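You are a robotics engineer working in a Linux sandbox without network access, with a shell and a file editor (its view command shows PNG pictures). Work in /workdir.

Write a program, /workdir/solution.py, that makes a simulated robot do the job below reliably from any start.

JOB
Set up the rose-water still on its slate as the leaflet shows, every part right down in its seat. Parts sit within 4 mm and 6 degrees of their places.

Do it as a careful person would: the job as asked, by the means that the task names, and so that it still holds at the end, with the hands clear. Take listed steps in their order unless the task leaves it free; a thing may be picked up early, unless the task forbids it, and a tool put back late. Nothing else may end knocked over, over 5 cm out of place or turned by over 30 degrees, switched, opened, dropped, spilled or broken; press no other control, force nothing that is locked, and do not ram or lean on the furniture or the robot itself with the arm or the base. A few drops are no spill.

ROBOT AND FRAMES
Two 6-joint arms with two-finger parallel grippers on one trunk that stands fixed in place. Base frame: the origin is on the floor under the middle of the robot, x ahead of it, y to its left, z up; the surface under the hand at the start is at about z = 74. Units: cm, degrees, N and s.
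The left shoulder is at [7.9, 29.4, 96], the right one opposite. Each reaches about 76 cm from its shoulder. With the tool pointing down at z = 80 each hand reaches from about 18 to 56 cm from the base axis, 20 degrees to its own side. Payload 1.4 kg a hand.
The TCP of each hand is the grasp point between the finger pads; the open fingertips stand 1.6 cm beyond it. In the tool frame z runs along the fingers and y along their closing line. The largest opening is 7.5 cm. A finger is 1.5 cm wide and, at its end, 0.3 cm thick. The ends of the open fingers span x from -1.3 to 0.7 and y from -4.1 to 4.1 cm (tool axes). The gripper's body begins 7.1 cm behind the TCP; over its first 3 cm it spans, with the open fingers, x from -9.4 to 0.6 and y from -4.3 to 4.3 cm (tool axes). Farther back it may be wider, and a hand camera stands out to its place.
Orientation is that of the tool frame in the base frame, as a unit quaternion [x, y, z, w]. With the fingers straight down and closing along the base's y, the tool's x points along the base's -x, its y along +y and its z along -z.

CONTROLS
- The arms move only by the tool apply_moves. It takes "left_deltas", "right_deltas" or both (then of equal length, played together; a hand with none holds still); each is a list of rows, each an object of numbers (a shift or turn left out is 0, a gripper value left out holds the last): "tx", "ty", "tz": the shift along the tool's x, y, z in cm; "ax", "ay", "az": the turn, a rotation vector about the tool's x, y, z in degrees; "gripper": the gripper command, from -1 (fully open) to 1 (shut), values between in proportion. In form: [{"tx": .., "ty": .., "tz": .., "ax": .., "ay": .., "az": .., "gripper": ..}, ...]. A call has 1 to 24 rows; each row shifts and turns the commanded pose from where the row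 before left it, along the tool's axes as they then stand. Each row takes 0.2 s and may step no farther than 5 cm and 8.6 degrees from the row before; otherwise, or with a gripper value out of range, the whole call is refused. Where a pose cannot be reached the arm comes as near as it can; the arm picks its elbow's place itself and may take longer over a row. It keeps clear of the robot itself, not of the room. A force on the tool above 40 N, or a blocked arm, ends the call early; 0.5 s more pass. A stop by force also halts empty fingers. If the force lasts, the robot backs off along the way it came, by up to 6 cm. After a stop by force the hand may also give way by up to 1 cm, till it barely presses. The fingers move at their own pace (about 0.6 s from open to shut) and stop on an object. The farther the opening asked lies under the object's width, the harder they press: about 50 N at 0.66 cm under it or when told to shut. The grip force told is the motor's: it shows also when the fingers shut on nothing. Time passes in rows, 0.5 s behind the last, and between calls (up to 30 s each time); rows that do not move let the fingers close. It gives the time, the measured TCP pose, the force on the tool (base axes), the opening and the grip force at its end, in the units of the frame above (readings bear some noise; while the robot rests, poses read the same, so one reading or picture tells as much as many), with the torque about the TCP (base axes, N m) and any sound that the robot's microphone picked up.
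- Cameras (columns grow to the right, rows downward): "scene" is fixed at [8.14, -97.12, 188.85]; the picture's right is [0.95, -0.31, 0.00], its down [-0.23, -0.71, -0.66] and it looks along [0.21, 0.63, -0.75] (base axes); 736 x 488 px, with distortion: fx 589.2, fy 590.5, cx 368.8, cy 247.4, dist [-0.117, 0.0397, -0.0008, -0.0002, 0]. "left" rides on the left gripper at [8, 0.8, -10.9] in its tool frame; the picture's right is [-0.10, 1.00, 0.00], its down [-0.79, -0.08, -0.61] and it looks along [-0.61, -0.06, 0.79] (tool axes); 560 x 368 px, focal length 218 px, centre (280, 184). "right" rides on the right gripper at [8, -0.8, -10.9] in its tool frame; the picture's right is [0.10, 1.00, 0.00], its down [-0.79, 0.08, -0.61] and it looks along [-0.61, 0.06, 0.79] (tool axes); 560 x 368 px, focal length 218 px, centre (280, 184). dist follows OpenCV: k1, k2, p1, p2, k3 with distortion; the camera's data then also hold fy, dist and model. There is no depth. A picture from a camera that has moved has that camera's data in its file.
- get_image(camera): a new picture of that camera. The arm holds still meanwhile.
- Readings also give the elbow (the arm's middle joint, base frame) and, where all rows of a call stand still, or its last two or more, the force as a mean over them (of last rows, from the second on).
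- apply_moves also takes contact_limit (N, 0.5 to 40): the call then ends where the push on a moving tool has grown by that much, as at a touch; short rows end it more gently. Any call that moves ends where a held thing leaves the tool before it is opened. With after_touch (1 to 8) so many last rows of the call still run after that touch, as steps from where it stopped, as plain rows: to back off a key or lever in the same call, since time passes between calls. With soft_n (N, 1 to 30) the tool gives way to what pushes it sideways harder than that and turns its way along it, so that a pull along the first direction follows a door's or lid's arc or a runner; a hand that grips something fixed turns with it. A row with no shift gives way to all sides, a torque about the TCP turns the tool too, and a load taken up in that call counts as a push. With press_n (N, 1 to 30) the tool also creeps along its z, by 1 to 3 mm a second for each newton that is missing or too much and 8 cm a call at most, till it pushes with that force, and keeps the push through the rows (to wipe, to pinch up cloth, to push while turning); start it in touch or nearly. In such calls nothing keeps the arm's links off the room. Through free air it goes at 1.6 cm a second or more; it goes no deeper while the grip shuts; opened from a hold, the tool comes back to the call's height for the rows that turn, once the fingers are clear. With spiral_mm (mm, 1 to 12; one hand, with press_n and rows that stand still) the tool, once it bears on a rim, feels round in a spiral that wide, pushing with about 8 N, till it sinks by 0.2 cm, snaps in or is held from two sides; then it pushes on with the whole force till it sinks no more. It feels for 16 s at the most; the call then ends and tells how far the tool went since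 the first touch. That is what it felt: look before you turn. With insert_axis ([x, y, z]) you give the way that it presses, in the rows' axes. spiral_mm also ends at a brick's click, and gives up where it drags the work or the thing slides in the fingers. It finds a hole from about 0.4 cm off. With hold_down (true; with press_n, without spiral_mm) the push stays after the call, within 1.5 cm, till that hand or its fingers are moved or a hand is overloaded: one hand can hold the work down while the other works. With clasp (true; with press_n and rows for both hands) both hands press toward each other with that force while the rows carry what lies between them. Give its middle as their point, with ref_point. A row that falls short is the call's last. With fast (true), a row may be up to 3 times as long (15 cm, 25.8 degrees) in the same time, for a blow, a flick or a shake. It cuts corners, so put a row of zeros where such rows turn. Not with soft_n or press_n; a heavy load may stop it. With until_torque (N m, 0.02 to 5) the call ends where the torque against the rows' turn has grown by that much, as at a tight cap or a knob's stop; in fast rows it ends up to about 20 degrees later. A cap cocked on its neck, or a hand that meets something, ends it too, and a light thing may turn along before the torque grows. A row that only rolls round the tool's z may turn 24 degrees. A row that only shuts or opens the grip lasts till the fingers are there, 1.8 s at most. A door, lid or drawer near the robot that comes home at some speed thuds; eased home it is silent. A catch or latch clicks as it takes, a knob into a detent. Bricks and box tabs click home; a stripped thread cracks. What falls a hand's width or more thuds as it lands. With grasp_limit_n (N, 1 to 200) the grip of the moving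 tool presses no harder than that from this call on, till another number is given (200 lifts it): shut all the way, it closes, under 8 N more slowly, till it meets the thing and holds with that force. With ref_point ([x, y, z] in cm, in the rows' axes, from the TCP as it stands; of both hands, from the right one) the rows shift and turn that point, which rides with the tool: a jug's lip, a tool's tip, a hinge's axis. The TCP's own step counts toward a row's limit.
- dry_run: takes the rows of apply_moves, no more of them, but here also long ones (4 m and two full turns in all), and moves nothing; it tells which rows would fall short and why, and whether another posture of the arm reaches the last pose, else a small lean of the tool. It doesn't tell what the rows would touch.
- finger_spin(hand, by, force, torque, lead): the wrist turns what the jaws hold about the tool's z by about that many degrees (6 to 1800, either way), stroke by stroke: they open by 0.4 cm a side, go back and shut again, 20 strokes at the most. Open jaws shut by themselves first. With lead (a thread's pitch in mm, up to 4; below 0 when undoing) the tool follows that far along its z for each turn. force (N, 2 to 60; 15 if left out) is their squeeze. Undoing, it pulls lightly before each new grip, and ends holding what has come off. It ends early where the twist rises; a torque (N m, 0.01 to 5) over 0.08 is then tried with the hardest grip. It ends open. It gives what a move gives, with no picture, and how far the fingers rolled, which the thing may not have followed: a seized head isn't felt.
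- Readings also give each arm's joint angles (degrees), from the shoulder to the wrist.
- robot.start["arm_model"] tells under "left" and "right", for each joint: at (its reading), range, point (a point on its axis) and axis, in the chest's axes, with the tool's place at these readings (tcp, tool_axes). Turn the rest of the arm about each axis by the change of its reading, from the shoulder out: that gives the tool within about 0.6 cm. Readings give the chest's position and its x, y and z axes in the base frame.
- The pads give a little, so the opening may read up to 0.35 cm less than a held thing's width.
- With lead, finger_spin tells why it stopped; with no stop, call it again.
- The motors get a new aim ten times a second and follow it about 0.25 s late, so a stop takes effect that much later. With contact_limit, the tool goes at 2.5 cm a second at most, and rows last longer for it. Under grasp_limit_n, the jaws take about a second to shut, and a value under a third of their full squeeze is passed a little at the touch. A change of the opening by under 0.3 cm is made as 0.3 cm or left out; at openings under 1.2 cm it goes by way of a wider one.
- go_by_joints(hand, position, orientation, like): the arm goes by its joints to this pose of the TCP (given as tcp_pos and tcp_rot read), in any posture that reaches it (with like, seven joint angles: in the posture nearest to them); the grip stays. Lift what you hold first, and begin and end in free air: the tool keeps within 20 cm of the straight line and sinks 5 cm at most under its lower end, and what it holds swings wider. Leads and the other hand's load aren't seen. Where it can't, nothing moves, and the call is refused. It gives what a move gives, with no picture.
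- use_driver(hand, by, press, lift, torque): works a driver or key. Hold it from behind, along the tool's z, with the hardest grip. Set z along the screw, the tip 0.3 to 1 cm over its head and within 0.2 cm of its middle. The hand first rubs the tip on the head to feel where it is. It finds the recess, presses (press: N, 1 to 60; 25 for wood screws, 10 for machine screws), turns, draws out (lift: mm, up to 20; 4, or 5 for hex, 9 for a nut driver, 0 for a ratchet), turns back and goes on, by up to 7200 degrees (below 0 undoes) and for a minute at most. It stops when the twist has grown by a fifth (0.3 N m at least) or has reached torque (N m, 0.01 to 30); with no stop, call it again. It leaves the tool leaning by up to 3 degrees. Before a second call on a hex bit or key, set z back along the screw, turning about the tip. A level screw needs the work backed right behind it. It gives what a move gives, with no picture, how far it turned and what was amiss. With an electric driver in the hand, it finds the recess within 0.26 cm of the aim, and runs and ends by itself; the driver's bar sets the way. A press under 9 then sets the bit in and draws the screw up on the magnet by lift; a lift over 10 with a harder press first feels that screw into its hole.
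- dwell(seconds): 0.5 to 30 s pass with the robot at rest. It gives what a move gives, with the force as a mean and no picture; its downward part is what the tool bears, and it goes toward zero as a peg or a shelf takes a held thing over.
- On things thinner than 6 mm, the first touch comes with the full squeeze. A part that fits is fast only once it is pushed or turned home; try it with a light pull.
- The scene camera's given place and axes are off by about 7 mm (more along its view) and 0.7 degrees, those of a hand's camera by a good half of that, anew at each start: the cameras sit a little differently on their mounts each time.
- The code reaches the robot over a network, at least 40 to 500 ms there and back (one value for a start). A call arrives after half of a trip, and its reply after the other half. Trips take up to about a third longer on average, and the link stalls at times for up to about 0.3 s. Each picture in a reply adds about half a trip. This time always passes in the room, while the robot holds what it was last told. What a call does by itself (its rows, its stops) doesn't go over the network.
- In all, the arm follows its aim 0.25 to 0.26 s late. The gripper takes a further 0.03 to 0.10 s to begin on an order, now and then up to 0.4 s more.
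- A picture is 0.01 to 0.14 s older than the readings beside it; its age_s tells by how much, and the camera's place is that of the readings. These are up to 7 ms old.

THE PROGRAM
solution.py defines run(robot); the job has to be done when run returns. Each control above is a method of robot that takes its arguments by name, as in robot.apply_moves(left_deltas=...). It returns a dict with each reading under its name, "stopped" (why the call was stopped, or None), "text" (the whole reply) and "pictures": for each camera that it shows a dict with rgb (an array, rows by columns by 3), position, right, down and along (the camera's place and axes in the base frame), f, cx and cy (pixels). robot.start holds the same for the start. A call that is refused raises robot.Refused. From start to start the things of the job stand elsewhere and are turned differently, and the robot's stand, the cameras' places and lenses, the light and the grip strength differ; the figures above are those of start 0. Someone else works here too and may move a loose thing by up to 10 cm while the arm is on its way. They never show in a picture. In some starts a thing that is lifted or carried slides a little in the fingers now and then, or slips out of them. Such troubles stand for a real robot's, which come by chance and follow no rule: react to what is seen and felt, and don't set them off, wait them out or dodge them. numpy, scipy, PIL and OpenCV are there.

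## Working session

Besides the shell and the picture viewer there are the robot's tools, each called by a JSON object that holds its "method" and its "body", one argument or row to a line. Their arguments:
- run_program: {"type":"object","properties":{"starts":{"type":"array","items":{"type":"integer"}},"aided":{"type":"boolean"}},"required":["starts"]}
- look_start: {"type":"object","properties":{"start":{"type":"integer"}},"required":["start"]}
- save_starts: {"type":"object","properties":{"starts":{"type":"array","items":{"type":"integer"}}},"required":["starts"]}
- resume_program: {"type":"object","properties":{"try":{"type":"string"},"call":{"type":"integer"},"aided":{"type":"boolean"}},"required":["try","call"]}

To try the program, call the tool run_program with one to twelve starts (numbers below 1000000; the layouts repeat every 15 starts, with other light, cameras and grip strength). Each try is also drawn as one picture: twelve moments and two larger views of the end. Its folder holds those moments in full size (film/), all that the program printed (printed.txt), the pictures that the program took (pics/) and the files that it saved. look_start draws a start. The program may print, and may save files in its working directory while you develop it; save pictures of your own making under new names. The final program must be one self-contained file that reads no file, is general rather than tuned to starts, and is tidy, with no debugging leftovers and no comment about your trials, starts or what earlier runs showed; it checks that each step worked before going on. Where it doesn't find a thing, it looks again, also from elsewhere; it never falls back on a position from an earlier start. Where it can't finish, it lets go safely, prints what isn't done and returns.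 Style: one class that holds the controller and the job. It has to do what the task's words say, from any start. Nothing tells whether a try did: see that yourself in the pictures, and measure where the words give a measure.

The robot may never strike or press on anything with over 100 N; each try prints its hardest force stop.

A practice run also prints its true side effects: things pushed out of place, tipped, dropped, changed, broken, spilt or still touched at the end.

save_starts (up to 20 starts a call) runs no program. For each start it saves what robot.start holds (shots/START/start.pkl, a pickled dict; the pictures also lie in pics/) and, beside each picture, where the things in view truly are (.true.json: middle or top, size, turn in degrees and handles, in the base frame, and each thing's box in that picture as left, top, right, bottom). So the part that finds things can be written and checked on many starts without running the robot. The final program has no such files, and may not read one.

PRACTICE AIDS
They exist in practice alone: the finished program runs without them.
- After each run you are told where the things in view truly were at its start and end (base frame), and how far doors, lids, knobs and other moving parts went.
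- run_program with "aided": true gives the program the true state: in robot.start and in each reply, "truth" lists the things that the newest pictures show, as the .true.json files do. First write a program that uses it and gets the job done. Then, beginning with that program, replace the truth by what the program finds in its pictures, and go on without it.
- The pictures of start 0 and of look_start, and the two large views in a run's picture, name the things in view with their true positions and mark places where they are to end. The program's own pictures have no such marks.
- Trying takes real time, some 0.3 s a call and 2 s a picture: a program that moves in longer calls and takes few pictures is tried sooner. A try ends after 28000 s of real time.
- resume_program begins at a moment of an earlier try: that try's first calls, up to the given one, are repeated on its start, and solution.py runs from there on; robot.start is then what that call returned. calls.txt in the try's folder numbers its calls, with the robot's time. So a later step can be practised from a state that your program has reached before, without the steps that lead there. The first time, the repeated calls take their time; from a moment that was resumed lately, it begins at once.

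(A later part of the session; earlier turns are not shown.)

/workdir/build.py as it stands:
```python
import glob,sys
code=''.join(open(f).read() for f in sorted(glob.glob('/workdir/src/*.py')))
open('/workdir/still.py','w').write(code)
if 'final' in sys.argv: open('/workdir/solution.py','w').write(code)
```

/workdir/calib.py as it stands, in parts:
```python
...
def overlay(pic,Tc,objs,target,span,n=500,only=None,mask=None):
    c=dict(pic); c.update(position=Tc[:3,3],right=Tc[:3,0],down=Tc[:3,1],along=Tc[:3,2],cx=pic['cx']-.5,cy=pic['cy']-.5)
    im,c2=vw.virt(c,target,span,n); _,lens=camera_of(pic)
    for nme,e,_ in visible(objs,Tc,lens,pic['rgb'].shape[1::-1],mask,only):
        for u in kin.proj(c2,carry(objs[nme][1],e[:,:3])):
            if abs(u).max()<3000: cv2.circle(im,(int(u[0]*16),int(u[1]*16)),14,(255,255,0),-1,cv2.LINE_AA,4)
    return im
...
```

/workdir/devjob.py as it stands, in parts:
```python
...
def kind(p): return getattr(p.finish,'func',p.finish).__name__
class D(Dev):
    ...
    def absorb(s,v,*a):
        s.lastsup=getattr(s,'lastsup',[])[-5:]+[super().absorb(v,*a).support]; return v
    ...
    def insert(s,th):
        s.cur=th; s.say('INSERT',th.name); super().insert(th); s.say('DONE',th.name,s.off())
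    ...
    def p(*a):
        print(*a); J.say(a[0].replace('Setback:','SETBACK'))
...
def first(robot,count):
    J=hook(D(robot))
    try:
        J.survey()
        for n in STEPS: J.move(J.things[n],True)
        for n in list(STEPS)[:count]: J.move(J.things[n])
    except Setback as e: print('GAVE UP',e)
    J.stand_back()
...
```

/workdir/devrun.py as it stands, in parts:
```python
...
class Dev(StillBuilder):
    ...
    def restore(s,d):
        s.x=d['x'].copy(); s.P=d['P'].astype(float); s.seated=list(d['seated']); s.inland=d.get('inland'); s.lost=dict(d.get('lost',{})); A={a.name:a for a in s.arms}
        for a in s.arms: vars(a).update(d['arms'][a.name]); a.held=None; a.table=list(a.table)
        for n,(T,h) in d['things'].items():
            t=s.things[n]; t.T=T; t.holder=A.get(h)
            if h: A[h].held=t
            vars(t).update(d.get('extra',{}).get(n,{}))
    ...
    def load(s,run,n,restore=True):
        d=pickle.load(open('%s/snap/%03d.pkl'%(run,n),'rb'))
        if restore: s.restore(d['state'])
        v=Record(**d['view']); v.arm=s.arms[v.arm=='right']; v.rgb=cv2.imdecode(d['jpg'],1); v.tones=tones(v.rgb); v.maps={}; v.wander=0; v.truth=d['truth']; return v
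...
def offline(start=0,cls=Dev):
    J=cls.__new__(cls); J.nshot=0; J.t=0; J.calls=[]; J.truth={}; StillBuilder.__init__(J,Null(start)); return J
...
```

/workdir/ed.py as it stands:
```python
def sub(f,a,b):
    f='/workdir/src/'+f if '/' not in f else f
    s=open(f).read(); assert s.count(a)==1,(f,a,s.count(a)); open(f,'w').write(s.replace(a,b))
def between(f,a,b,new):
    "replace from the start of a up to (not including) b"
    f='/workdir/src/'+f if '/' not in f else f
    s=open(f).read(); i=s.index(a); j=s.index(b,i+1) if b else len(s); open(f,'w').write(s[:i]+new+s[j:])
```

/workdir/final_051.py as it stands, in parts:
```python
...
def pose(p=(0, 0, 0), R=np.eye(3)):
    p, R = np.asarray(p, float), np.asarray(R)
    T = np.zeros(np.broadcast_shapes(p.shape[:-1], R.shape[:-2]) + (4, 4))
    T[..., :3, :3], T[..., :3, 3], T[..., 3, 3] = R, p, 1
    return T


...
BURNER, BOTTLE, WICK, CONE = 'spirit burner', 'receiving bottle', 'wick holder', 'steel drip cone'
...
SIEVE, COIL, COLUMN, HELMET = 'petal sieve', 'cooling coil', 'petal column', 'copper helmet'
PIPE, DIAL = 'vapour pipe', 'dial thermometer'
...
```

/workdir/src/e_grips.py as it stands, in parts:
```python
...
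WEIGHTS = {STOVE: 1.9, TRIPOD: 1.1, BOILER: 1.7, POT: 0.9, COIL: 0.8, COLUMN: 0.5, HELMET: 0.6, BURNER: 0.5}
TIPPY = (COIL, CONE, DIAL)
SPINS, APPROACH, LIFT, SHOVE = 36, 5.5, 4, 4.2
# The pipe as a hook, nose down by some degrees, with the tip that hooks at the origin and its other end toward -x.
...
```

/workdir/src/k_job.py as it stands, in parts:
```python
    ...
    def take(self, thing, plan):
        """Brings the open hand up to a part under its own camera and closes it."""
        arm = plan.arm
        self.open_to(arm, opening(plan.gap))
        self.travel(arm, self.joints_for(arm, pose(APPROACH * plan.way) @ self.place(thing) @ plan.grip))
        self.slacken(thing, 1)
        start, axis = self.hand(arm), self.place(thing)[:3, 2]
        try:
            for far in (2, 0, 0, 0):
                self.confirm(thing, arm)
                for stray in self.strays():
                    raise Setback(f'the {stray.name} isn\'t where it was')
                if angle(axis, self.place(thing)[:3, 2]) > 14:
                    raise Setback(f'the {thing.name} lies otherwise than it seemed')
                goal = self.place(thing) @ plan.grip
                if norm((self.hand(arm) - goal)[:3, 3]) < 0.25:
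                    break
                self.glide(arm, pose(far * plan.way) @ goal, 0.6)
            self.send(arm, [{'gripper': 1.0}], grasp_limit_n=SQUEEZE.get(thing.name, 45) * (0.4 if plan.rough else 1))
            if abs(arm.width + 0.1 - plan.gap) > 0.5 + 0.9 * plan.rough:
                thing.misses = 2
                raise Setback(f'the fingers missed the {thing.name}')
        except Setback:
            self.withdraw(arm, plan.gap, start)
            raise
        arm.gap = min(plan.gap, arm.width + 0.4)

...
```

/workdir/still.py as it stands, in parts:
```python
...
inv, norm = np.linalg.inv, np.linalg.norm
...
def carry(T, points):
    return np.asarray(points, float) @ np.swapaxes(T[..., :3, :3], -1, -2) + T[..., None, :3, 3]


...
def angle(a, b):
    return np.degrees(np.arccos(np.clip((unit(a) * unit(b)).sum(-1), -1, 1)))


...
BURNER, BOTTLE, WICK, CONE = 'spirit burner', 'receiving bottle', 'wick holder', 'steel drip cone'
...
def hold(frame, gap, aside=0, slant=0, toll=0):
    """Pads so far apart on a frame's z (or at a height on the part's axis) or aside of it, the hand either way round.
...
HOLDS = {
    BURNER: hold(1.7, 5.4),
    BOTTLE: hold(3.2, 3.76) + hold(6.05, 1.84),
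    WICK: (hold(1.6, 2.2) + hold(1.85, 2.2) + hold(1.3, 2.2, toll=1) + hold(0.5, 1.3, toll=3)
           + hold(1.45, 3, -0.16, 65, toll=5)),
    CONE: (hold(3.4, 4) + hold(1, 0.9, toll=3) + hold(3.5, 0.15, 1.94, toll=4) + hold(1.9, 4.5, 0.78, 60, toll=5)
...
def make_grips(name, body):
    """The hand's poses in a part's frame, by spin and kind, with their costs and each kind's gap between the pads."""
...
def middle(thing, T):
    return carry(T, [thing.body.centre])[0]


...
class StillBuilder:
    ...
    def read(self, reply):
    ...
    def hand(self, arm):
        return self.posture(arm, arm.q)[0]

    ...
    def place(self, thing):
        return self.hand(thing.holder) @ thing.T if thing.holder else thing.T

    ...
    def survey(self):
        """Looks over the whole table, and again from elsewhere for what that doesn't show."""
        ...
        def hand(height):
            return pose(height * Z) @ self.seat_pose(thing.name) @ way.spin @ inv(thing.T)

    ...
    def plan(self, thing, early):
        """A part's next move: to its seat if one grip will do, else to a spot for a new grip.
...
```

{"method": "run_program", "body": {
  "starts": [111,112,113,114,115,116],
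  "aided": false
}}

```text
start 111: the program ran to its end; ended at 1004 s after 572 calls; force stops 0; side effects: none; picture: runs/051_start111/film.png
truly, at the start (base frame, cm): spirit burner middle [41.7, 10.6, 75.6], turned 176.0 degrees; wick holder middle [61.8, -27.0, 77.9], turned -90.0 degrees; black stove ring middle [59.1, 24.1, 78.0], turned -122.0 degrees; copper boiler middle [40.2, 33.6, 78.4], turned -1.0 degrees; petal sieve middle [60.9, 43.0, 75.4], turned -109.0 degrees; petal column middle [69.3, 5.0, 76.9], turned 83.0 degrees; copper helmet middle [44.1, 19.9, 77.4], turned -91.0 degrees; receiving bottle middle [48.9, -26.0, 77.3], turned 41.0 degrees; steel drip cone middle [70.0, -12.1, 75.9], turned 143.0 degrees; black tripod middle [46.0, -53.9, 79.9], turned 40.0 degrees; cooler pot middle [32.8, -30.5, 77.8], turned 11.0 degrees; cooling coil middle [73.4, -42.5, 79.9], turned 117.0 degrees; vapour pipe middle [34.6, -7.8, 79.7], turned -87.0 degrees; dial thermometer middle [54.8, -36.6, 75.5], turned 32.0 degrees; stepped rest middle [34.6, -7.8, 77.4], turned -87.0 degrees; slate base middle [54.8, -5.0, 75.3], turned -90.0 degrees
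truly, at the end (base frame, cm): black stove ring middle [54.8, 2.5, 79.8], turned -135.0 degrees; copper boiler middle [54.8, 2.5, 87.2], turned -91.0 degrees; petal column middle [54.7, 2.5, 93.7], turned 109.0 degrees; copper helmet middle [54.7, 2.5, 99.2], turned -111.0 degrees; receiving bottle middle [54.8, -13.5, 79.1], turned 75.0 degrees; steel drip cone middle [54.8, -13.4, 82.5], turned 143.0 degrees; black tripod middle [54.8, -13.5, 81.7], turned 30.0 degrees; cooler pot middle [54.8, -13.5, 90.8], turned 20.0 degrees; cooling coil middle [54.9, -13.4, 91.7], turned 140.0 degrees; vapour pipe middle [54.8, -5.5, 101.5], turned -89.0 degrees; dial thermometer middle [54.7, 2.5, 106.6], turned 85.0 degrees; drilled rest middle [61.8, -36.7, 75.7], turned -90.0 degrees; stepped rest middle [34.5, -7.8, 77.4], turned -87.0 degrees
Setback: the fingers missed the wick holder.
Setback: the black tripod won't go into its seat.
Setback: the dial thermometer can't be seated as it is held.
Setback: the dial thermometer can't be seated as it is held.
The still is set up.

start 112: the program ran to its end; ended at 886 s after 508 calls; force stops 0; side effects: none; picture: runs/051_start112/film.png
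truly, at the start (base frame, cm): spirit burner middle [36.0, 17.9, 75.6], turned 101.0 degrees; wick holder middle [61.8, -27.0, 77.9], turned -90.0 degrees; black stove ring middle [62.7, 22.6, 78.0], turned -140.0 degrees; copper boiler middle [48.3, 47.2, 78.4], turned 175.0 degrees; petal sieve middle [48.5, 21.5, 75.4], turned -95.0 degrees; petal column middle [66.9, 42.1, 76.9], turned -106.0 degrees; copper helmet middle [37.7, 31.0, 77.4], turned 159.0 degrees; receiving bottle middle [40.6, -20.1, 77.3], turned -20.0 degrees; steel drip cone middle [70.8, -25.3, 75.9], turned 109.0 degrees; black tripod middle [49.2, -45.7, 79.9], turned 29.0 degrees; cooler pot middle [47.2, -31.6, 77.8], turned -72.0 degrees; cooling coil middle [72.1, -51.0, 79.9], turned 27.0 degrees; vapour pipe middle [35.9, -3.9, 79.7], turned -77.0 degrees; dial thermometer middle [33.4, -33.7, 75.5], turned 46.0 degrees; stepped rest middle [35.9, -3.9, 77.4], turned -77.0 degrees; drilled rest middle [61.8, -36.8, 75.7], turned -90.0 degrees
truly, at the end (base frame, cm): black stove ring middle [54.8, 2.6, 79.8], turned -147.0 degrees; copper boiler middle [54.9, 2.5, 87.2], turned 90.0 degrees; petal column middle [54.9, 2.6, 93.7], turned -147.0 degrees; copper helmet middle [55.0, 2.5, 99.2], turned 141.0 degrees; receiving bottle middle [54.8, -13.4, 79.1], turned -5.0 degrees; steel drip cone middle [54.9, -13.5, 82.5], turned 140.0 degrees; black tripod middle [54.8, -13.5, 81.7], turned 30.0 degrees; cooler pot middle [54.9, -13.5, 90.8], turned -69.0 degrees; cooling coil middle [55.0, -13.5, 91.7], turned 66.0 degrees; vapour pipe middle [55.0, -5.5, 101.5], turned -90.0 degrees; dial thermometer middle [54.9, 2.4, 106.6], turned 87.0 degrees; drilled rest middle [61.8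, -36.7, 75.7], turned -90.0 degrees
Setback: the cooler pot isn't where it was.
The still is set up.

start 113: the program ran to its end; ended at 1063 s after 554 calls; force stops 0; side effects: none; picture: runs/051_start113/film.png
truly, at the start (base frame, cm): spirit burner middle [40.0, 17.7, 75.6], turned -115.0 degrees; wick holder middle [73.6, -22.6, 77.9], turned -101.0 degrees; black stove ring middle [69.1, 25.7, 78.0], turned -68.0 degrees; copper boiler middle [52.4, 43.4, 78.4], turned -86.0 degrees; petal sieve middle [53.7, 22.3, 75.4], turned 174.0 degrees; petal column middle [39.8, 42.3, 76.9], turned -164.0 degrees; copper helmet middle [40.2, 27.4, 77.4], turned -82.0 degrees; receiving bottle middle [39.4, -19.1, 77.3], turned 116.0 degrees; steel drip cone middle [76.1, -39.6, 75.3], turned 71.0 degrees; black tripod middle [46.0, -44.9, 79.9], turned 84.0 degrees; cooler pot middle [44.1, -30.1, 77.8], turned -76.0 degrees; cooling coil middle [59.0, -48.0, 79.9], turned -99.0 degrees; vapour pipe middle [40.0, 0.5, 79.7], turned -86.0 degrees; dial thermometer middle [48.5, -10.5, 75.5], turned 76.0 degrees
truly, at the end (base frame, cm): black stove ring middle [59.8, 7.6, 79.8], turned -84.0 degrees; copper boiler middle [59.9, 7.6, 87.2], turned -91.0 degrees; petal column middle [60.0, 7.6, 93.7], turned 155.0 degrees; copper helmet middle [60.0, 7.5, 99.2], turned -99.0 degrees; receiving bottle middle [59.8, -8.4, 79.1], turned 117.0 degrees; steel drip cone middle [59.8, -8.5, 82.5], turned 71.0 degrees; black tripod middle [59.9, -8.4, 81.7], turned 150.0 degrees; cooler pot middle [59.8, -8.5, 90.8], turned -57.0 degrees; cooling coil middle [59.9, -8.5, 91.7], turned -58.0 degrees; vapour pipe middle [59.9, -0.5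, 101.5], turned -91.0 degrees; dial thermometer middle [60.0, 7.5, 106.6], turned 79.0 degrees
Setback: the left arm was stopped: stopped in row 6 (left hand): the held thing left the tool; the commanded pose is now the measured one.
The still is set up.

start 114: the program ran to its end; ended at 966 s after 526 calls; force stops 0; side effects: none; picture: runs/051_start114/film.png
truly, at the start (base frame, cm): spirit burner middle [46.1, 14.9, 75.6], turned -92.0 degrees; wick holder middle [68.1, -25.1, 77.9], turned -79.0 degrees; black stove ring middle [67.1, 22.4, 78.0], turned -86.0 degrees; copper boiler middle [49.2, 39.2, 78.4], turned -41.0 degrees; petal sieve middle [55.6, 16.5, 75.4], turned 7.0 degrees; petal column middle [73.8, 35.6, 76.9], turned -179.0 degrees; copper helmet middle [43.9, 23.6, 77.4], turned -92.0 degrees; receiving bottle middle [44.1, -18.9, 77.3], turned -12.0 degrees; steel drip cone middle [52.5, -30.7, 75.9], turned -9.0 degrees; black tripod middle [52.8, -46.2, 79.9], turned 32.0 degrees; cooler pot middle [38.0, -36.9, 77.8], turned 131.0 degrees; cooling coil middle [72.1, -55.8, 79.9], turned 94.0 degrees; vapour pipe middle [44.2, -1.1, 79.7], turned -68.0 degrees; dial thermometer middle [51.4, -23.7, 75.5], turned -59.0 degrees
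truly, at the end (base frame, cm): black stove ring middle [59.7, 2.5, 79.8], turned -110.0 degrees; copper boiler middle [59.6, 2.6, 87.2], turned -91.0 degrees; petal column middle [59.7, 2.5, 93.7], turned 156.0 degrees; copper helmet middle [59.7, 2.6, 99.2], turned -109.0 degrees; receiving bottle middle [59.7, -13.5, 79.1], turned -6.0 degrees; steel drip cone middle [60.0, -13.4, 82.5], turned 23.0 degrees; black tripod middle [59.8, -13.4, 81.7], turned 30.0 degrees; cooler pot middle [59.8, -13.4, 90.8], turned 144.0 degrees; cooling coil middle [59.8, -13.4, 91.7], turned 134.0 degrees; vapour pipe middle [59.7, -5.4, 101.5], turned -89.0 degrees; dial thermometer middle [59.7, 2.7, 106.6], turned -38.0 degrees
Setback: the fingers missed the wick holder.
Setback: the fingers missed the wick holder.
The still is set up.

start 115: the program ran to its end; ended at 905 s after 514 calls; force stops 0; side effects: none; picture: runs/051_start115/film.png
truly, at the start (base frame, cm): spirit burner middle [46.8, 19.2, 75.6], turned 5.0 degrees; wick holder middle [66.3, -25.1, 77.9], turned -92.0 degrees; black stove ring middle [59.2, 21.0, 78.0], turned -90.0 degrees; copper boiler middle [42.4, 34.9, 78.4], turned -78.0 degrees; petal sieve middle [69.0, 6.6, 75.4], turned -19.0 degrees; petal column middle [72.3, 30.3, 76.9], turned -21.0 degrees; copper helmet middle [35.4, 22.3, 77.4], turned -93.0 degrees; receiving bottle middle [32.3, -31.1, 77.3], turned 138.0 degrees; steel drip cone middle [54.0, -46.1, 75.9], turned -88.0 degrees; black tripod middle [40.2, -46.2, 79.9], turned 55.0 degrees; cooler pot middle [46.8, -28.4, 77.8], turned 149.0 degrees; cooling coil middle [69.9, -48.8, 79.9], turned -60.0 degrees; vapour pipe middle [34.7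, -7.6, 79.7], turned -98.0 degrees; dial thermometer middle [69.0, -6.2, 75.5], turned -31.0 degrees; stepped rest middle [34.7, -7.6, 77.4], turned -98.0 degrees; slate base middle [54.8, -5.0, 75.3], turned -90.0 degrees
truly, at the end (base frame, cm): black stove ring middle [54.8, 2.6, 79.8], turned -123.0 degrees; copper boiler middle [54.8, 2.6, 87.2], turned -90.0 degrees; petal column middle [54.9, 2.6, 93.7], turned -50.0 degrees; copper helmet middle [54.9, 2.6, 99.2], turned -83.0 degrees; receiving bottle middle [54.7, -13.5, 79.1], turned 127.0 degrees; steel drip cone middle [54.6, -13.6, 82.5], turned -18.0 degrees; black tripod middle [54.8, -13.5, 81.7], turned 150.0 degrees; cooler pot middle [54.7, -13.5, 90.8], turned -180.0 degrees; cooling coil middle [54.8, -13.5, 91.7], turned -30.0 degrees; vapour pipe middle [54.8, -5.5, 101.5], turned -90.0 degrees; dial thermometer middle [54.8, 2.5, 106.6], turned -41.0 degrees; drilled rest middle [66.0, -34.8, 75.7], turned -91.0 degrees; stepped rest middle [34.6, -7.7, 77.4], turned -98.0 degrees
Setback: the copper boiler isn't where it was.
The still is set up.

start 116: the program ran to its end; ended at 1154 s after 591 calls; force stops 0; side effects: none; picture: runs/051_start116/film.png
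truly, at the start (base frame, cm): spirit burner middle [41.9, 22.5, 75.6], turned -13.0 degrees; wick holder middle [61.8, -12.0, 77.9], turned -90.0 degrees; black stove ring middle [62.5, 37.8, 78.0], turned 8.0 degrees; copper boiler middle [46.6, 42.5, 78.4], turned -79.0 degrees; petal sieve middle [47.8, 58.0, 75.4], turned 143.0 degrees; petal column middle [79.1, 40.3, 76.9], turned -148.0 degrees; copper helmet middle [33.3, 39.7, 77.4], turned -92.0 degrees; receiving bottle middle [39.2, -16.6, 77.3], turned -5.0 degrees; steel drip cone middle [61.7, -39.7, 75.9], turned -18.0 degrees; black tripod middle [37.9, -32.5, 79.9], turned 123.0 degrees; cooler pot middle [48.8, -14.9, 77.8], turned 140.0 degrees; cooling coil middle [69.7, -10.2, 79.9], turned -92.0 degrees; vapour pipe middle [34.9, 5.1, 79.7], turned -93.0 degrees; dial thermometer middle [69.2, -23.4, 75.5], turned 164.0 degrees; stepped rest middle [34.9, 5.1, 77.4], turned -93.0 degrees; slate base middle [54.8, 10.0, 75.3], turned -90.0 degrees
truly, at the end (base frame, cm): black stove ring middle [54.8, 17.6, 79.8], turned 8.0 degrees; copper boiler middle [54.8, 17.6, 87.2], turned -90.0 degrees; petal column middle [54.7, 17.6, 93.7], turned 179.0 degrees; copper helmet middle [54.6, 17.5, 99.2], turned -132.0 degrees; receiving bottle middle [54.9, 1.5, 79.1], turned 9.0 degrees; black tripod middle [54.8, 1.5, 81.7], turned 150.0 degrees; cooler pot middle [54.8, 1.5, 90.8], turned 139.0 degrees; cooling coil middle [54.8, 1.5, 91.7], turned -79.0 degrees; vapour pipe middle [54.7, 9.5, 101.5], turned -89.0 degrees; dial thermometer middle [54.5, 17.4, 106.6], turned 31.0 degrees; stepped rest middle [34.8, 5.1, 77.4], turned -93.0 degrees
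Setback: the right arm was stopped: stopped in row 6 (right hand): the held thing left the tool; the commanded pose is now the measured one.
The still is set up.
```

```bash
cd /workdir; ls runs/051_start114 runs/051_start114/pics | head -14; ls runs/051_start114/pics | wc -l; cat runs/051_start114/pics/$(ls runs/051_start114/pics | grep json | sed -n 20p) | tr -d ' \n' | cut -c1-600; echo; grep -B14 -A6 "missed the wick" runs/04[23]_*/log.txt runs/03[2-8]_*/log.txt | cut -c1-170 | head -70
```

```text
runs/051_start114:
calls.txt
film
film.png
pics
printed.txt
solution.py

runs/051_start114/pics:
000_left.json
000_left.png
000_right.json
000_right.png
000_scene.json
426
{"position":[39.31,26.56,80.47],"right":[0.8939,0.4451,0.0518],"down":[0.0718,-0.2565,0.9639],"along":[0.4423,-0.8579,-0.2613],"f":217.8,"cx":280.0,"cy":184.0,"age_s":0.025}

runs/043_start77/log.txt-  glide err [-0.06 -0.   -0.22] 0.4 off [-0.07  0.01  0.03] tilt 0.1
runs/043_start77/log.txt- look 36 rl 0.64/87 0.63/21 off [-0.05  0.02  0.09] tilt 0.5 true c[59.8, -18.4, 79.2] foot 75.9 tilt 1
runs/043_start77/log.txt-  glide err [0.08 0.05 0.08] 0.3 off [0.11 0.04 0.03] tilt 0.4
runs/043_start77/log.txt-  glide err [ 0.07  0.11 -0.16] 0.4 off [0.11 0.04 0.03] tilt 0.4
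runs/043_start77/log.txt- look 38 rl 0.62/78 0.63/26 off [ 0.04 -0.05 -0.03] tilt 0.1 true c[59.8, -18.5, 79.1] foot 75.8 tilt 0
runs/043_start77/log.txt-DONE receiving bottle off [ 0.04 -0.05 -0.03] tilt 0.1
runs/043_start77/log.txt-PICK wick holder right cost 3.2 pitch 55 insert t=194
runs/043_start77/log.txt- look 39 r 0.72/37  true c[66.8, -32.0, 77.9] foot 76.4 tilt 0
runs/043_start77/log.txt-  glide err [-0.12  0.06  0.01] 0.2 
runs/043_start77/log.txt- look 40 r 0.72/32  true c[66.8, -32.0, 77.9] foot 76.4 tilt 0
runs/043_start77/log.txt-  glide err [-0.03  0.05  0.06] 0.2 
runs/043_start77/log.txt- look 41 r 0.73/29  true c[66.8, -32.0, 77.9] foot 76.4 tilt 0
runs/043_start77/log.txt-  WITHDRAW width 0.55 gap 2.2
runs/043_start77/log.txt-  glide err [ 0.    0.09 -0.31] 0.3 
runs/043_start77/log.txt:SETBACK the fingers missed the wick holder.
runs/043_start77/log.txt-LOSE wick holder [ 67.17 -32.61  76.43] [66.8, -32.0, 77.9]
runs/043_start77/log.txt- look 42 r  
runs/043_start77/log.txt- look 43 r  
runs/043_start77/log.txt- look 44 r  
runs/043_start77/log.txt-SEARCH ['hold'] hold[ 67.3 -32.4  77.9] t3 0.74/0.53 hold[60.3 -2.9 79.5] t2 0.34/0.25 hold[ 67.1 -52.5  77.8] t0 0.26/0.14 hold[ 69.6 -30.8  75.
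runs/043_start77/log.txt- look 45 r  
--
runs/036_start51/log.txt-  glide err [-0.11 -0.11 -0.11] 0.3 off [-0.13 -0.11  0.14] tilt 0.3
runs/036_start51/log.txt- look 36** rl 0.52/86 0.61/24 off [-0.11 -0.06  0.14] tilt 1.0 true c[54.7, -13.5, 79.3] foot 75.9 tilt 2
runs/036_start51/log.txt-  glide err [ 0.03 -0.    0.04] 0.6 off [ 0.03 -0.03 -0.01] tilt 0.2
runs/036_start51/log.txt-  glide err [0.11 0.01 0.24] 0.7 off [ 0.03 -0.03 -0.01] tilt 0.2
runs/036_start51/log.txt- look 38** rl 0.53/78 0.64/27 off [ 0.04  0.01 -0.01] tilt 0.2 true c[54.8, -13.4, 79.1] foot 75.8 tilt 0
runs/036_start51/log.txt-DONE receiving bottle off [ 0.04  0.01 -0.01] tilt 0.2
runs/036_start51/log.txt-PICK wick holder right cost 2.9 pitch 56 insert t=187
runs/036_start51/log.txt- look 39 r 0.67/37  true c[61.8, -27.0, 77.9] foot 76.4 tilt 0
runs/036_start51/log.txt-  glide err [ 0.15 -0.01  0.26] 0.5 
runs/036_start51/log.txt- look 40 r 0.65/35  true c[61.8, -27.0, 77.9] foot 76.4 tilt 0
runs/036_start51/log.txt-  glide err [ 0.02 -0.08  0.14] 0.2 
runs/036_start51/log.txt- look 41 r 0.63/30  true c[61.8, -27.0, 77.9] foot 76.4 tilt 0
runs/036_start51/log.txt-  WITHDRAW width 0.55 gap 2.2
runs/036_start51/log.txt-  glide err [-0.09 -0.11 -0.52] 0.3 
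runs/036_start51/log.txt:SETBACK the fingers missed the wick holder.
runs/036_start51/log.txt-LOSE wick holder [ 61.94 -26.65  76.4 ] [61.8, -27.0, 77.9]
runs/036_start51/log.txt- look 42 r  
runs/036_start51/log.txt- look 43 r  
runs/036_start51/log.txt- look 44 r  
runs/036_start51/log.txt-SEARCH ['hold'] hold[ 62.  -26.7  77.8] t4 0.70/0.48 hold[54.8  2.6 79.1] t1 0.31/0.22 hold[ 62.  -46.3  77.9] t0 0.25/0.13 hold[ 63.6 -24.7  75.
runs/036_start51/log.txt- look 45 r  
```

```bash
cd /workdir && cat > t85.py <<'E'
from devjob import *
import re
J=offline(0); tiles=[]
for f in sorted(glob.glob('runs/04[23]_*/log.txt')+glob.glob('runs/03[68]_*/log.txt')):
    L=open(f).read().split('\n'); R=os.path.dirname(f)
    for i,l in enumerate(L):
        if l.startswith('PICK wick'):
            j=i+1; n=None
            while j<len(L) and 'width' not in L[j]:
                m=re.match(r' look (\d+)',L[j]); n=int(m[1]) if m else n; j+=1
            if j==len(L) or not os.path.exists(R+'/snap/%03d.pkl'%n): continue
            v=J.load(R,n); J.absorb(v); w=J.things[WICK]; H=inv(w.T)@J.hand(v.arm)
            top=carry(inv(H),[[0,0,1.85]])[0]
            print(R[5:],l[17:45],'collar top centre in tool',top,'last' if 'look' in L[j-1] or 'look' in L[j-3] and 'WITH' not in L[j] else '',L[j].strip())
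            if 'WITH' in L[j] or len(tiles)<2: tiles.append(overlay(J,v,400,crop=(middle(w,w.T),8)))
cv2.imwrite('v/a.png',np.hstack(tiles[:5]))
E
python3 t85.py
```

```text
036_start43 right cost 4.0 pitch 50 inse collar top centre in tool [102.38   8.07   3.2 ] last width 2.0 gap 2.2
036_start45 right cost 3.6 pitch 55 inse collar top centre in tool [106.55  -3.46 -11.52] last width 1.99 gap 2.2
036_start47 right cost 3.2 pitch 55 inse collar top centre in tool [108.85  -6.08 -15.12] last width 1.98 gap 2.2
036_start48 right cost 3.8 pitch 55 inse collar top centre in tool [94.12 42.34  6.78] last width 2.01 gap 2.2
036_start49 right cost 4.1 pitch 46 inse collar top centre in tool [109.95  -6.23   2.12] last width 2.0 gap 2.2
036_start50 right cost 2.7 pitch 55 inse collar top centre in tool [101.7   31.34  -3.63] last width 2.01 gap 2.2
036_start51 right cost 2.9 pitch 56 inse collar top centre in tool [0.41 0.19 1.1 ] last WITHDRAW width 0.55 gap 2.2
036_start51 right cost 3.1 pitch 52 inse collar top centre in tool [89.58 53.49 17.68] last width 2.06 gap 2.2
036_start52 right cost 2.9 pitch 50 inse collar top centre in tool [105.72   4.69   0.29] last width 2.0 gap 2.2
038_start54 right cost 3.5 pitch 50 inse collar top centre in tool [105.05  26.82   0.42] last width 1.99 gap 2.2
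038_start55 right cost 3.2 pitch 56 inse collar top centre in tool [91.88 55.19  5.22] last width 2.01 gap 2.2
038_start56 left cost 3.3 pitch 56 inser collar top centre in tool [100.14 -20.29  -1.61] last width 2.0 gap 2.2
038_start57 right cost 3.3 pitch 50 inse collar top centre in tool [92.11 44.13 17.  ] last width 2.04 gap 2.2
038_start58 right cost 3.7 pitch 46 inse collar top centre in tool [101.74   8.68  12.39] last width 2.04 gap 2.2
038_start59 right cost 3.4 pitch 55 inse collar top centre in tool [101.96  17.29  -2.56] last width 2.03 gap 2.2
038_start60 right cost 3.6 pitch 55 inse collar top centre in tool [88.83 58.94 15.63] last width 2.0 gap 2.2
038_start61 right cost 3.3 pitch 55 inse collar top centre in tool [99.46 27.53 -1.48] last width 1.99 gap 2.2
042_start62 right cost 3.2 pitch 55 inse collar top centre in tool [108.83  -7.35 -14.58] last width 1.98 gap 2.2
042_start63 right cost 3.8 pitch 50 inse collar top centre in tool [92.41 42.36 16.38] last width 1.98 gap 2.2
042_start66 right cost 2.9 pitch 50 inse collar top centre in tool [98.5  37.74  8.94] last width 1.98 gap 2.2
042_start67 right cost 2.9 pitch 50 inse collar top centre in tool [105.7    4.1   -1.19] last width 2.0 gap 2.2
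042_start71 left cost 3.4 pitch 57 inser collar top centre in tool [100.01 -20.29  -2.65] last width 2.0 gap 2.2
042_start72 right cost 3.4 pitch 56 inse collar top centre in tool [92.86 45.22  4.17] last width 2.04 gap 2.2
042_start73 right cost 3.7 pitch 46 inse collar top centre in tool [101.59   9.3   11.98] last width 2.02 gap 2.2
042_start74 right cost 3.3 pitch 51 inse collar top centre in tool [101.88  17.72   3.94] last width 2.04 gap 2.2
043_start64 right cost 3.6 pitch 45 inse collar top centre in tool [94.14 54.09 20.14] last width 2.0 gap 2.2
043_start65 right cost 2.6 pitch 52 inse collar top centre in tool [103.41  26.51   1.16] last width 2.01 gap 2.2
043_start69 right cost 3.5 pitch 48 inse collar top centre in tool [104.57  27.47   5.98] last width 2.0 gap 2.2
043_start70 right cost 3.2 pitch 55 inse collar top centre in tool [91.72 54.29  8.05] last width 2.03 gap 2.2
043_start75 right cost 3.5 pitch 55 inse collar top centre in tool [106.62  -3.52 -11.53] last width 1.97 gap 2.2
043_start76 right cost 3.3 pitch 56 inse collar top centre in tool [99.5  27.66 -3.16] last width 1.98 gap 2.2
043_start77 right cost 3.2 pitch 55 inse collar top centre in tool [ 0.36 -0.03  1.18] last WITHDRAW width 0.55 gap 2.2
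043_start77 right cost 3.4 pitch 54 inse collar top centre in tool [109.28  -0.74 -14.64] last width 2.0 gap 2.2
```

View /workdir/v/a.png

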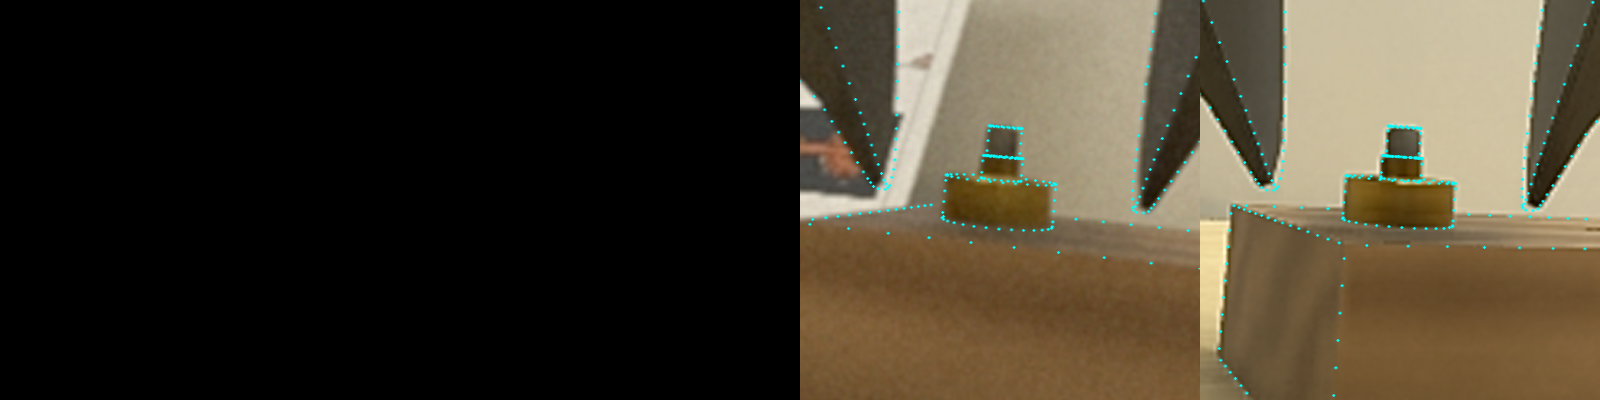

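```bash
cd /workdir && cat > t85.py <<'E'
from devjob import *
import re
J=offline(0); out=[]
for f in sorted(glob.glob('runs/04[23]_*/log.txt')+glob.glob('runs/03[368]_*/log.txt')):
    L=open(f).read().split('\n'); R=os.path.dirname(f)
    for i,l in enumerate(L):
        if l.startswith('PICK wick'):
            j=i+1; N=[]
            while j<len(L) and 'width' not in L[j]:
                m=re.match(r' look (\d+)',L[j]); N+=[(int(m[1]),j)] if m else []; j+=1
            if j==len(L) or len(N)<2: continue
            miss='WITH' in L[j]; n,k=N[-1 if miss else -2]
            moved=sum('glide' in x for x in L[k:j])>(0 if miss else 1)
            v=J.load(R,n); J.absorb(v); w=J.things[WICK]; a=carry(inv(J.hand(v.arm))@w.T,[[0,0,1.85]])[0]; roll=np.degrees(np.arcsin(J.hand(v.arm)[2,1]))
            v=J.load(R,N[-1][0]); J.absorb(v); b=carry(inv(J.hand(v.arm))@J.place(w),[[0,0,1.85]])[0]
            out.append((a[0],'%s p%s n%d before %s%s roll %.0f after %s %s'%(R[5:],l.split('pitch ')[1][:2],len(N),a,'+' if moved else '',roll,b,'MISS' if miss else '')))
for _,s in sorted(out): print(s)
E
python3 t85.py
```

```text
038_start57 p50 n4 before [ 0.03 -0.08  1.05] roll 1 after [0.08 0.02 1.  ] 
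043_start70 p55 n4 before [0.15 0.01 1.05] roll -1 after [0.1  0.   1.09] 
042_start72 p56 n4 before [0.15 0.08 0.94] roll -0 after [0.09 0.03 0.99] 
033_start43 p46 n5 before [0.15 0.31 0.91]+ roll 0 after [0.37 0.06 1.08] 
033_start45 p50 n4 before [ 0.17 -0.08  1.14] roll -0 after [ 0.11 -0.01  1.13] 
036_start51 p52 n4 before [0.17 0.06 1.02] roll -0 after [0.17 0.04 0.97] 
038_start59 p55 n4 before [0.2  0.06 1.12] roll 0 after [0.11 0.04 1.1 ] 
042_start74 p51 n4 before [ 0.21 -0.14  1.3 ] roll 0 after [ 0.14 -0.02  1.24] 
036_start45 p55 n4 before [0.21 0.07 1.04] roll -0 after [0.36 0.   1.01] 
038_start58 p46 n4 before [0.22 0.19 0.96] roll -0 after [0.11 0.02 0.91] 
033_start41 p55 n4 before [0.23 0.08 1.33] roll 0 after [0.36 0.01 1.26] 
038_start56 p56 n4 before [0.24 0.15 1.3 ] roll -0 after [0.31 0.01 1.22] 
036_start48 p55 n4 before [0.25 0.18 0.93] roll 1 after [0.16 0.03 0.93] 
042_start71 p57 n4 before [0.26 0.01 1.21] roll 0 after [ 0.31 -0.03  1.12] 
033_start42 p55 n4 before [ 0.26 -0.    1.1 ] roll 0 after [0.16 0.05 1.14] 
033_start46 p52 n4 before [ 0.27 -0.    1.02] roll -1 after [ 0.56 -0.01  1.05] 
042_start67 p50 n4 before [0.28 0.08 1.14] roll 0 after [ 0.48 -0.01  1.01] 
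043_start65 p52 n5 before [ 0.3  -0.04  0.98] roll 0 after [0.23 0.1  1.01] 
042_start73 p46 n4 before [0.3  0.18 1.03] roll -0 after [0.16 0.02 0.98] 
033_start44 p55 n5 before [0.3  0.05 1.1 ] roll 0 after [0.17 0.07 1.15] 
043_start75 p55 n4 before [0.31 0.08 1.18] roll 0 after [ 0.48 -0.    1.1 ] 
038_start60 p55 n4 before [0.31 0.01 1.05] roll -0 after [0.41 0.03 0.9 ] 
036_start50 p55 n4 before [0.33 0.15 1.09] roll 0 after [0.17 0.02 1.16] 
038_start54 p50 n4 before [0.34 0.07 1.07] roll -0 after [0.5  0.02 0.97] 
038_start61 p55 n4 before [ 0.34 -0.1   1.1 ] roll 0 after [ 0.54 -0.01  1.08] 
042_start63 p50 n4 before [ 0.35 -0.07  1.12] roll 0 after [0.54 0.01 1.09] 
036_start43 p50 n4 before [0.35 0.08 1.1 ] roll 1 after [0.24 0.04 1.01] 
036_start49 p46 n5 before [0.35 0.   1.16] roll 0 after [ 0.43 -0.    1.12] 
043_start77 p55 n3 before [ 0.36 -0.03  1.18] roll -0 after [ 0.36 -0.03  1.18] MISS
033_start40 p55 n4 before [0.36 0.03 1.04] roll 0 after [0.3  0.01 0.95] 
036_start47 p55 n4 before [0.37 0.03 1.13] roll 0 after [ 0.52 -0.03  1.03] 
036_start52 p50 n4 before [0.39 0.   1.06] roll 0 after [0.39 0.03 1.01] 
043_start64 p45 n4 before [0.39 0.08 0.95] roll -0 after [0.37 0.04 0.9 ] 
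043_start77 p54 n4 before [ 0.4  -0.15  1.17] roll 0 after [ 0.49 -0.01  1.05] 
036_start51 p56 n3 before [0.41 0.19 1.1 ] roll 0 after [0.41 0.19 1.1 ] MISS
042_start62 p55 n4 before [ 0.41 -0.08  1.12] roll 1 after [ 0.6  -0.03  1.09] 
043_start76 p56 n4 before [0.41 0.05 1.1 ] roll -0 after [0.5  0.03 1.1 ] 
043_start69 p48 n4 before [0.41 0.   1.25] roll -0 after [ 0.4  -0.01  1.24] 
038_start55 p56 n5 before [0.45 0.11 1.02] roll -1 after [0.32 0.   1.01] 
033_start39 p50 n4 before [0.45 0.05 1.14] roll -0 after [0.59 0.03 1.12] 
042_start66 p50 n5 before [0.49 0.01 1.07] roll 0 after [0.48 0.03 1.02] 
```

```bash
cd /workdir && cat > t86.py <<'E'
from devjob import *
import still
J=offline(0); w=J.things[WICK]; G={}
for h in (1.85,1.73):
    HOLDS[WICK]=hold(1.6, 2.2) + hold(h, 2.2) + hold(1.3, 2.2, toll=1) + hold(0.5, 1.3, toll=3)+ hold(1.45, 3, -0.16, 65, toll=5)
    G[h]=make_grips(WICK,w.body)
seen=set()
for f in sorted(glob.glob('runs/0[34]*/snap/survey.pkl'))[::-1]:
    k=int(f.split('start')[1].split('/')[0])%15
    if k in seen: continue
    seen.add(k); J.restore(pickle.load(open(f,'rb'))); s=''
    for h,g in G.items():
        w.grips=g; p=J.plan(w,False); s+=' | %.1f %s p%d %s early %s'%(p.cost,kind(p),angle((w.T@p.grip)[:3,2],-Z),carry(inv(p.grip),[[0,0,1.85]])[0],bool(J.plan(w,True)))
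    print(k,s,flush=True)
E
python3 t86.py; for s in 116 113 111; do python3 - <<E
L=[l for l in open('/workdir/runs/051_start$s/calls.txt')]
o=''.join('I' if 'get_image' in s else 'm' if 'apply' in s else 'D' if 'dwell' in s else 'J' for s in L)
print($s,[(o[:i].count('mmmmII'),o[:i].count('I')) for i,c in enumerate(o) if c=='J'],[(o[:i].count('mmmmII'),o[:i].count('I')) for i,c in enumerate(o) if c=='D'])
E
done
```

```text
2  | 3.1 insert p49 [0.25 0.   1.1 ] early False | 4.0 insert p49 [0.21 0.   1.27] early False
1  | 3.3 insert p51 [ 0.25 -0.    1.1 ] early False | 4.2 insert p51 [ 0.21 -0.    1.27] early False
0  | 3.4 insert p50 [ 0.25 -0.    1.1 ] early False | 4.4 insert p50 [ 0.21 -0.    1.27] early False
10  | 2.9 insert p50 [0.25 0.   1.1 ] early False | 3.8 insert p45 [ 0.22 -0.    1.27] early False
9  | 3.5 insert p45 [ 0.25 -0.    1.1 ] early False | 4.2 insert p45 [ 0.22 -0.    1.26] early False
5  | 2.6 insert p53 [0.25 0.   1.1 ] early False | 3.5 insert p43 [ 0.22 -0.    1.26] early False
4  | 3.4 insert p45 [0.25 0.   1.1 ] early False | 4.1 insert p45 [ 0.22 -0.    1.27] early False
14  | 3.2 insert p55 [ 0.25 -0.    1.1 ] early False | 4.1 insert p50 [ 0.21 -0.    1.27] early False
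13  | 3.5 insert p50 [0.25 0.   1.1 ] early False | 4.3 insert p45 [ 0.22 -0.    1.27] early False
12  | 3.2 insert p50 [0.25 0.   1.1 ] early False | 4.1 insert p50 [ 0.21 -0.    1.27] early False
11  | 3.4 insert p55 [ 0.25 -0.    1.1 ] early False | 4.3 insert p55 [0.2  0.   1.28] early False
7  | 2.9 insert p50 [ 0.25 -0.    1.1 ] early False | 3.8 insert p45 [0.22 0.   1.27] early False
6  | 2.7 insert p50 [ 0.25 -0.    1.1 ] early False | 3.6 insert p45 [0.22 0.   1.27] early False
3  | 3.7 insert p50 [0.25 0.   1.1 ] early False | 4.6 insert p50 [ 0.21 -0.    1.27] early False
8  | 4.3 insert p62 [0.25 0.   1.1 ] early False | 5.0 insert p57 [ 0.2  -0.    1.28] early False
116 [(16, 196)] [(16, 196), (16, 196), (16, 196), (16, 208)]
113 [(6, 109)] [(6, 109), (6, 109), (6, 109)]
111 [] [(2, 41), (9, 106), (17, 208), (17, 209)]
```

```bash
cd /workdir && cat > sheet.py <<'E'
"sheet.py RUN n n n ... : the program's own pictures, upright"
import sys,glob,cv2,numpy as np
rows=[]
for spec in sys.argv[1:]:
    run,ns=spec.split(':'); t=[]
    for n in ns.split(','):
        f=glob.glob('/workdir/runs/%s/pics/%03d_*.png'%(run,int(n)))[0]; im=cv2.resize(cv2.imread(f)[::-1,::-1][40:330,110:450],(272,232)); cv2.putText(im,run[-3:]+':'+n+f.split('_')[-1][0],(3,16),0,.5,(255,0,0),2); t.append(im)
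    rows.append(np.hstack(t+[0*t[0]]*(6-len(t))))
cv2.imwrite('/workdir/v/a.png',np.vstack(rows))
E
python3 sheet.py 051_start111:203,204,205,206,207,208 051_start111:209,210,211,212,213,215 051_start116:192,193,194,195,196,197
```

```text
Traceback (most recent call last):
  File "/workdir/sheet.py", line 7, in <module>
    f=glob.glob('/workdir/runs/%s/pics/%03d_*.png'%(run,int(n)))[0]; im=cv2.resize(cv2.imread(f)[::-1,::-1][40:330,110:450],(272,232)); cv2.putText(im,run[-3:]+':'+n+f.split('_')[-1][0],(3,16),0,.5,(255,0,0),2); t.append(im)
      ~~~~~~~~~~~~~~~~~~~~~~~~~~~~~~~~~~~~~~~~~~~~~~~~~~~~~~~~~~^^^
IndexError: list index out of range
```

View /workdir/v/a.png

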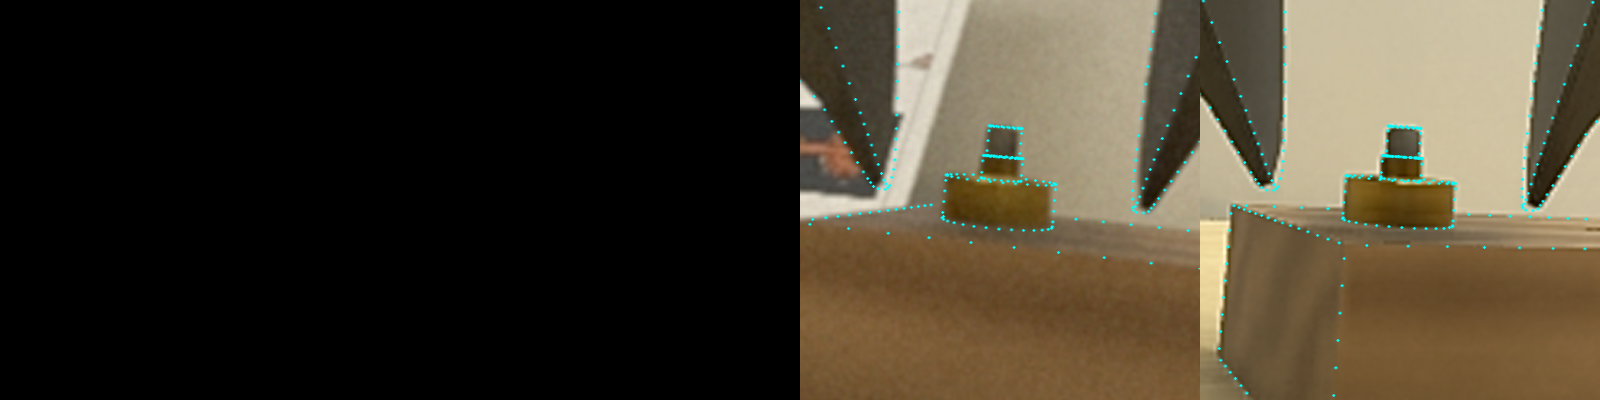

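```bash
cd /workdir && ls runs/051_start111/pics | grep png | sed -n '1,6p;200,204p'; ls runs/051_start111/pics | grep png | tail -3; ls runs/051_start111/pics | grep -c png; grep -c get_image runs/051_start111/calls.txt
```

```text
000_left.png
000_right.png
000_scene.png
005_left.png
008_left.png
010_left.png
540_right.png
543_left.png
546_right.png
547_left.png
550_right.png
613_left.png
618_right.png
619_left.png
231
228
```

```bash
cd /workdir && sed -i "s|glob.glob('/workdir/runs/%s/pics/%03d_\*.png'%(run,int(n)))\[0\]|sorted(glob.glob('/workdir/runs/%s/pics/*.png'%run))[int(n)+2]|" sheet.py && python3 sheet.py 051_start111:203,204,205,206,207,208 051_start111:209,210,211,212,213,215 051_start116:192,193,194,195,196,197
```

```text
(no output)
```

View /workdir/v/a.png

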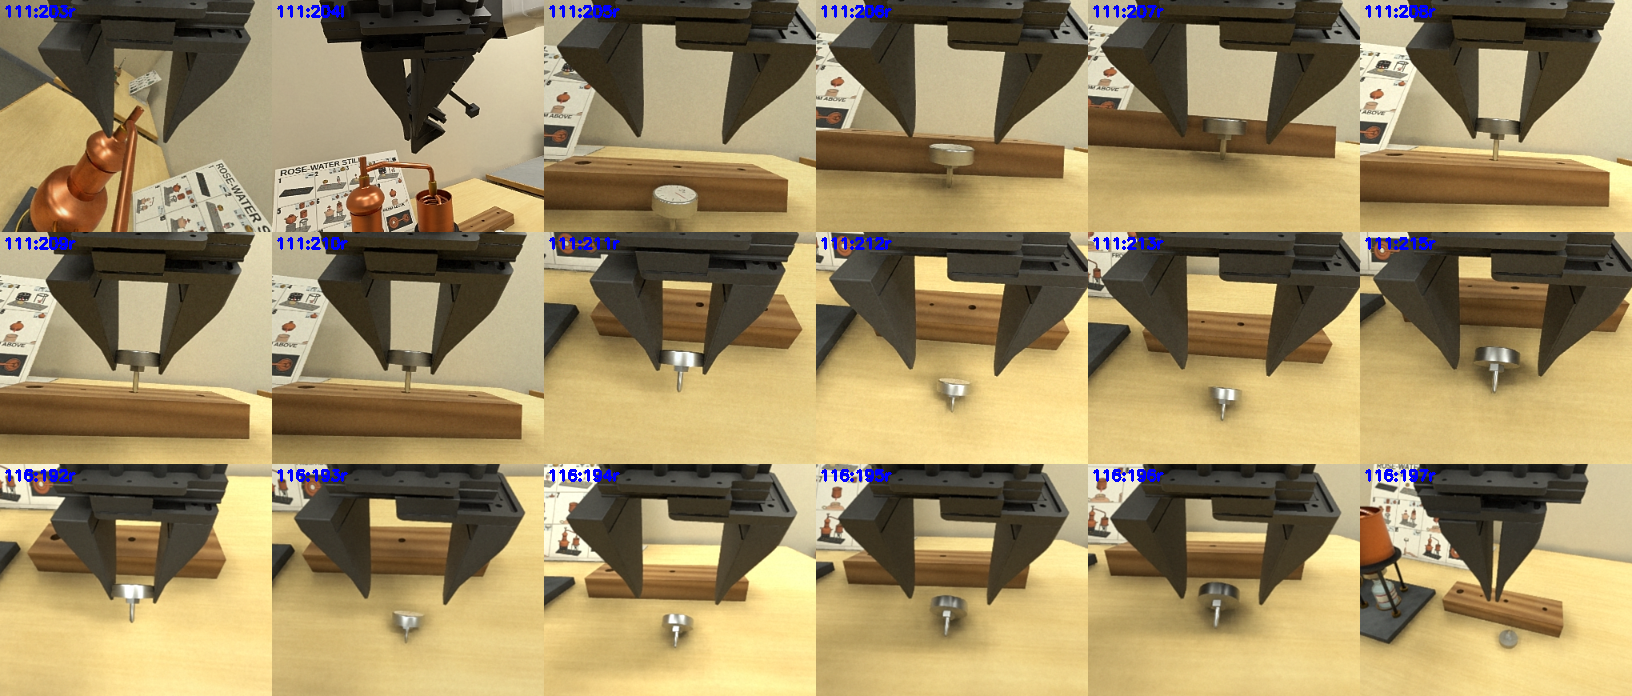

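```bash
cd /workdir && cat > e1.py <<'E'
from ed import *
sub('e_grips.py','''TIPPY = (COIL, CONE, DIAL)
''','''SNUG = {WICK: 0.12}  # for a low collar the fingertips go this much nearer to what it stands on
TIPPY = (COIL, CONE, DIAL)
''')
sub('k_job.py','''                goal = self.place(thing) @ plan.grip
''','''                goal = pose(-SNUG.get(thing.name, 0) * axis[2] * Z) @ self.place(thing) @ plan.grip
''')
E
python3 e1.py && python3 build.py && cat > solution.py <<'E'
import sys; sys.path.insert(0,'/workdir')
from devjob import *
def run(robot): first(robot,3)
E
```

```text
(no output)
```

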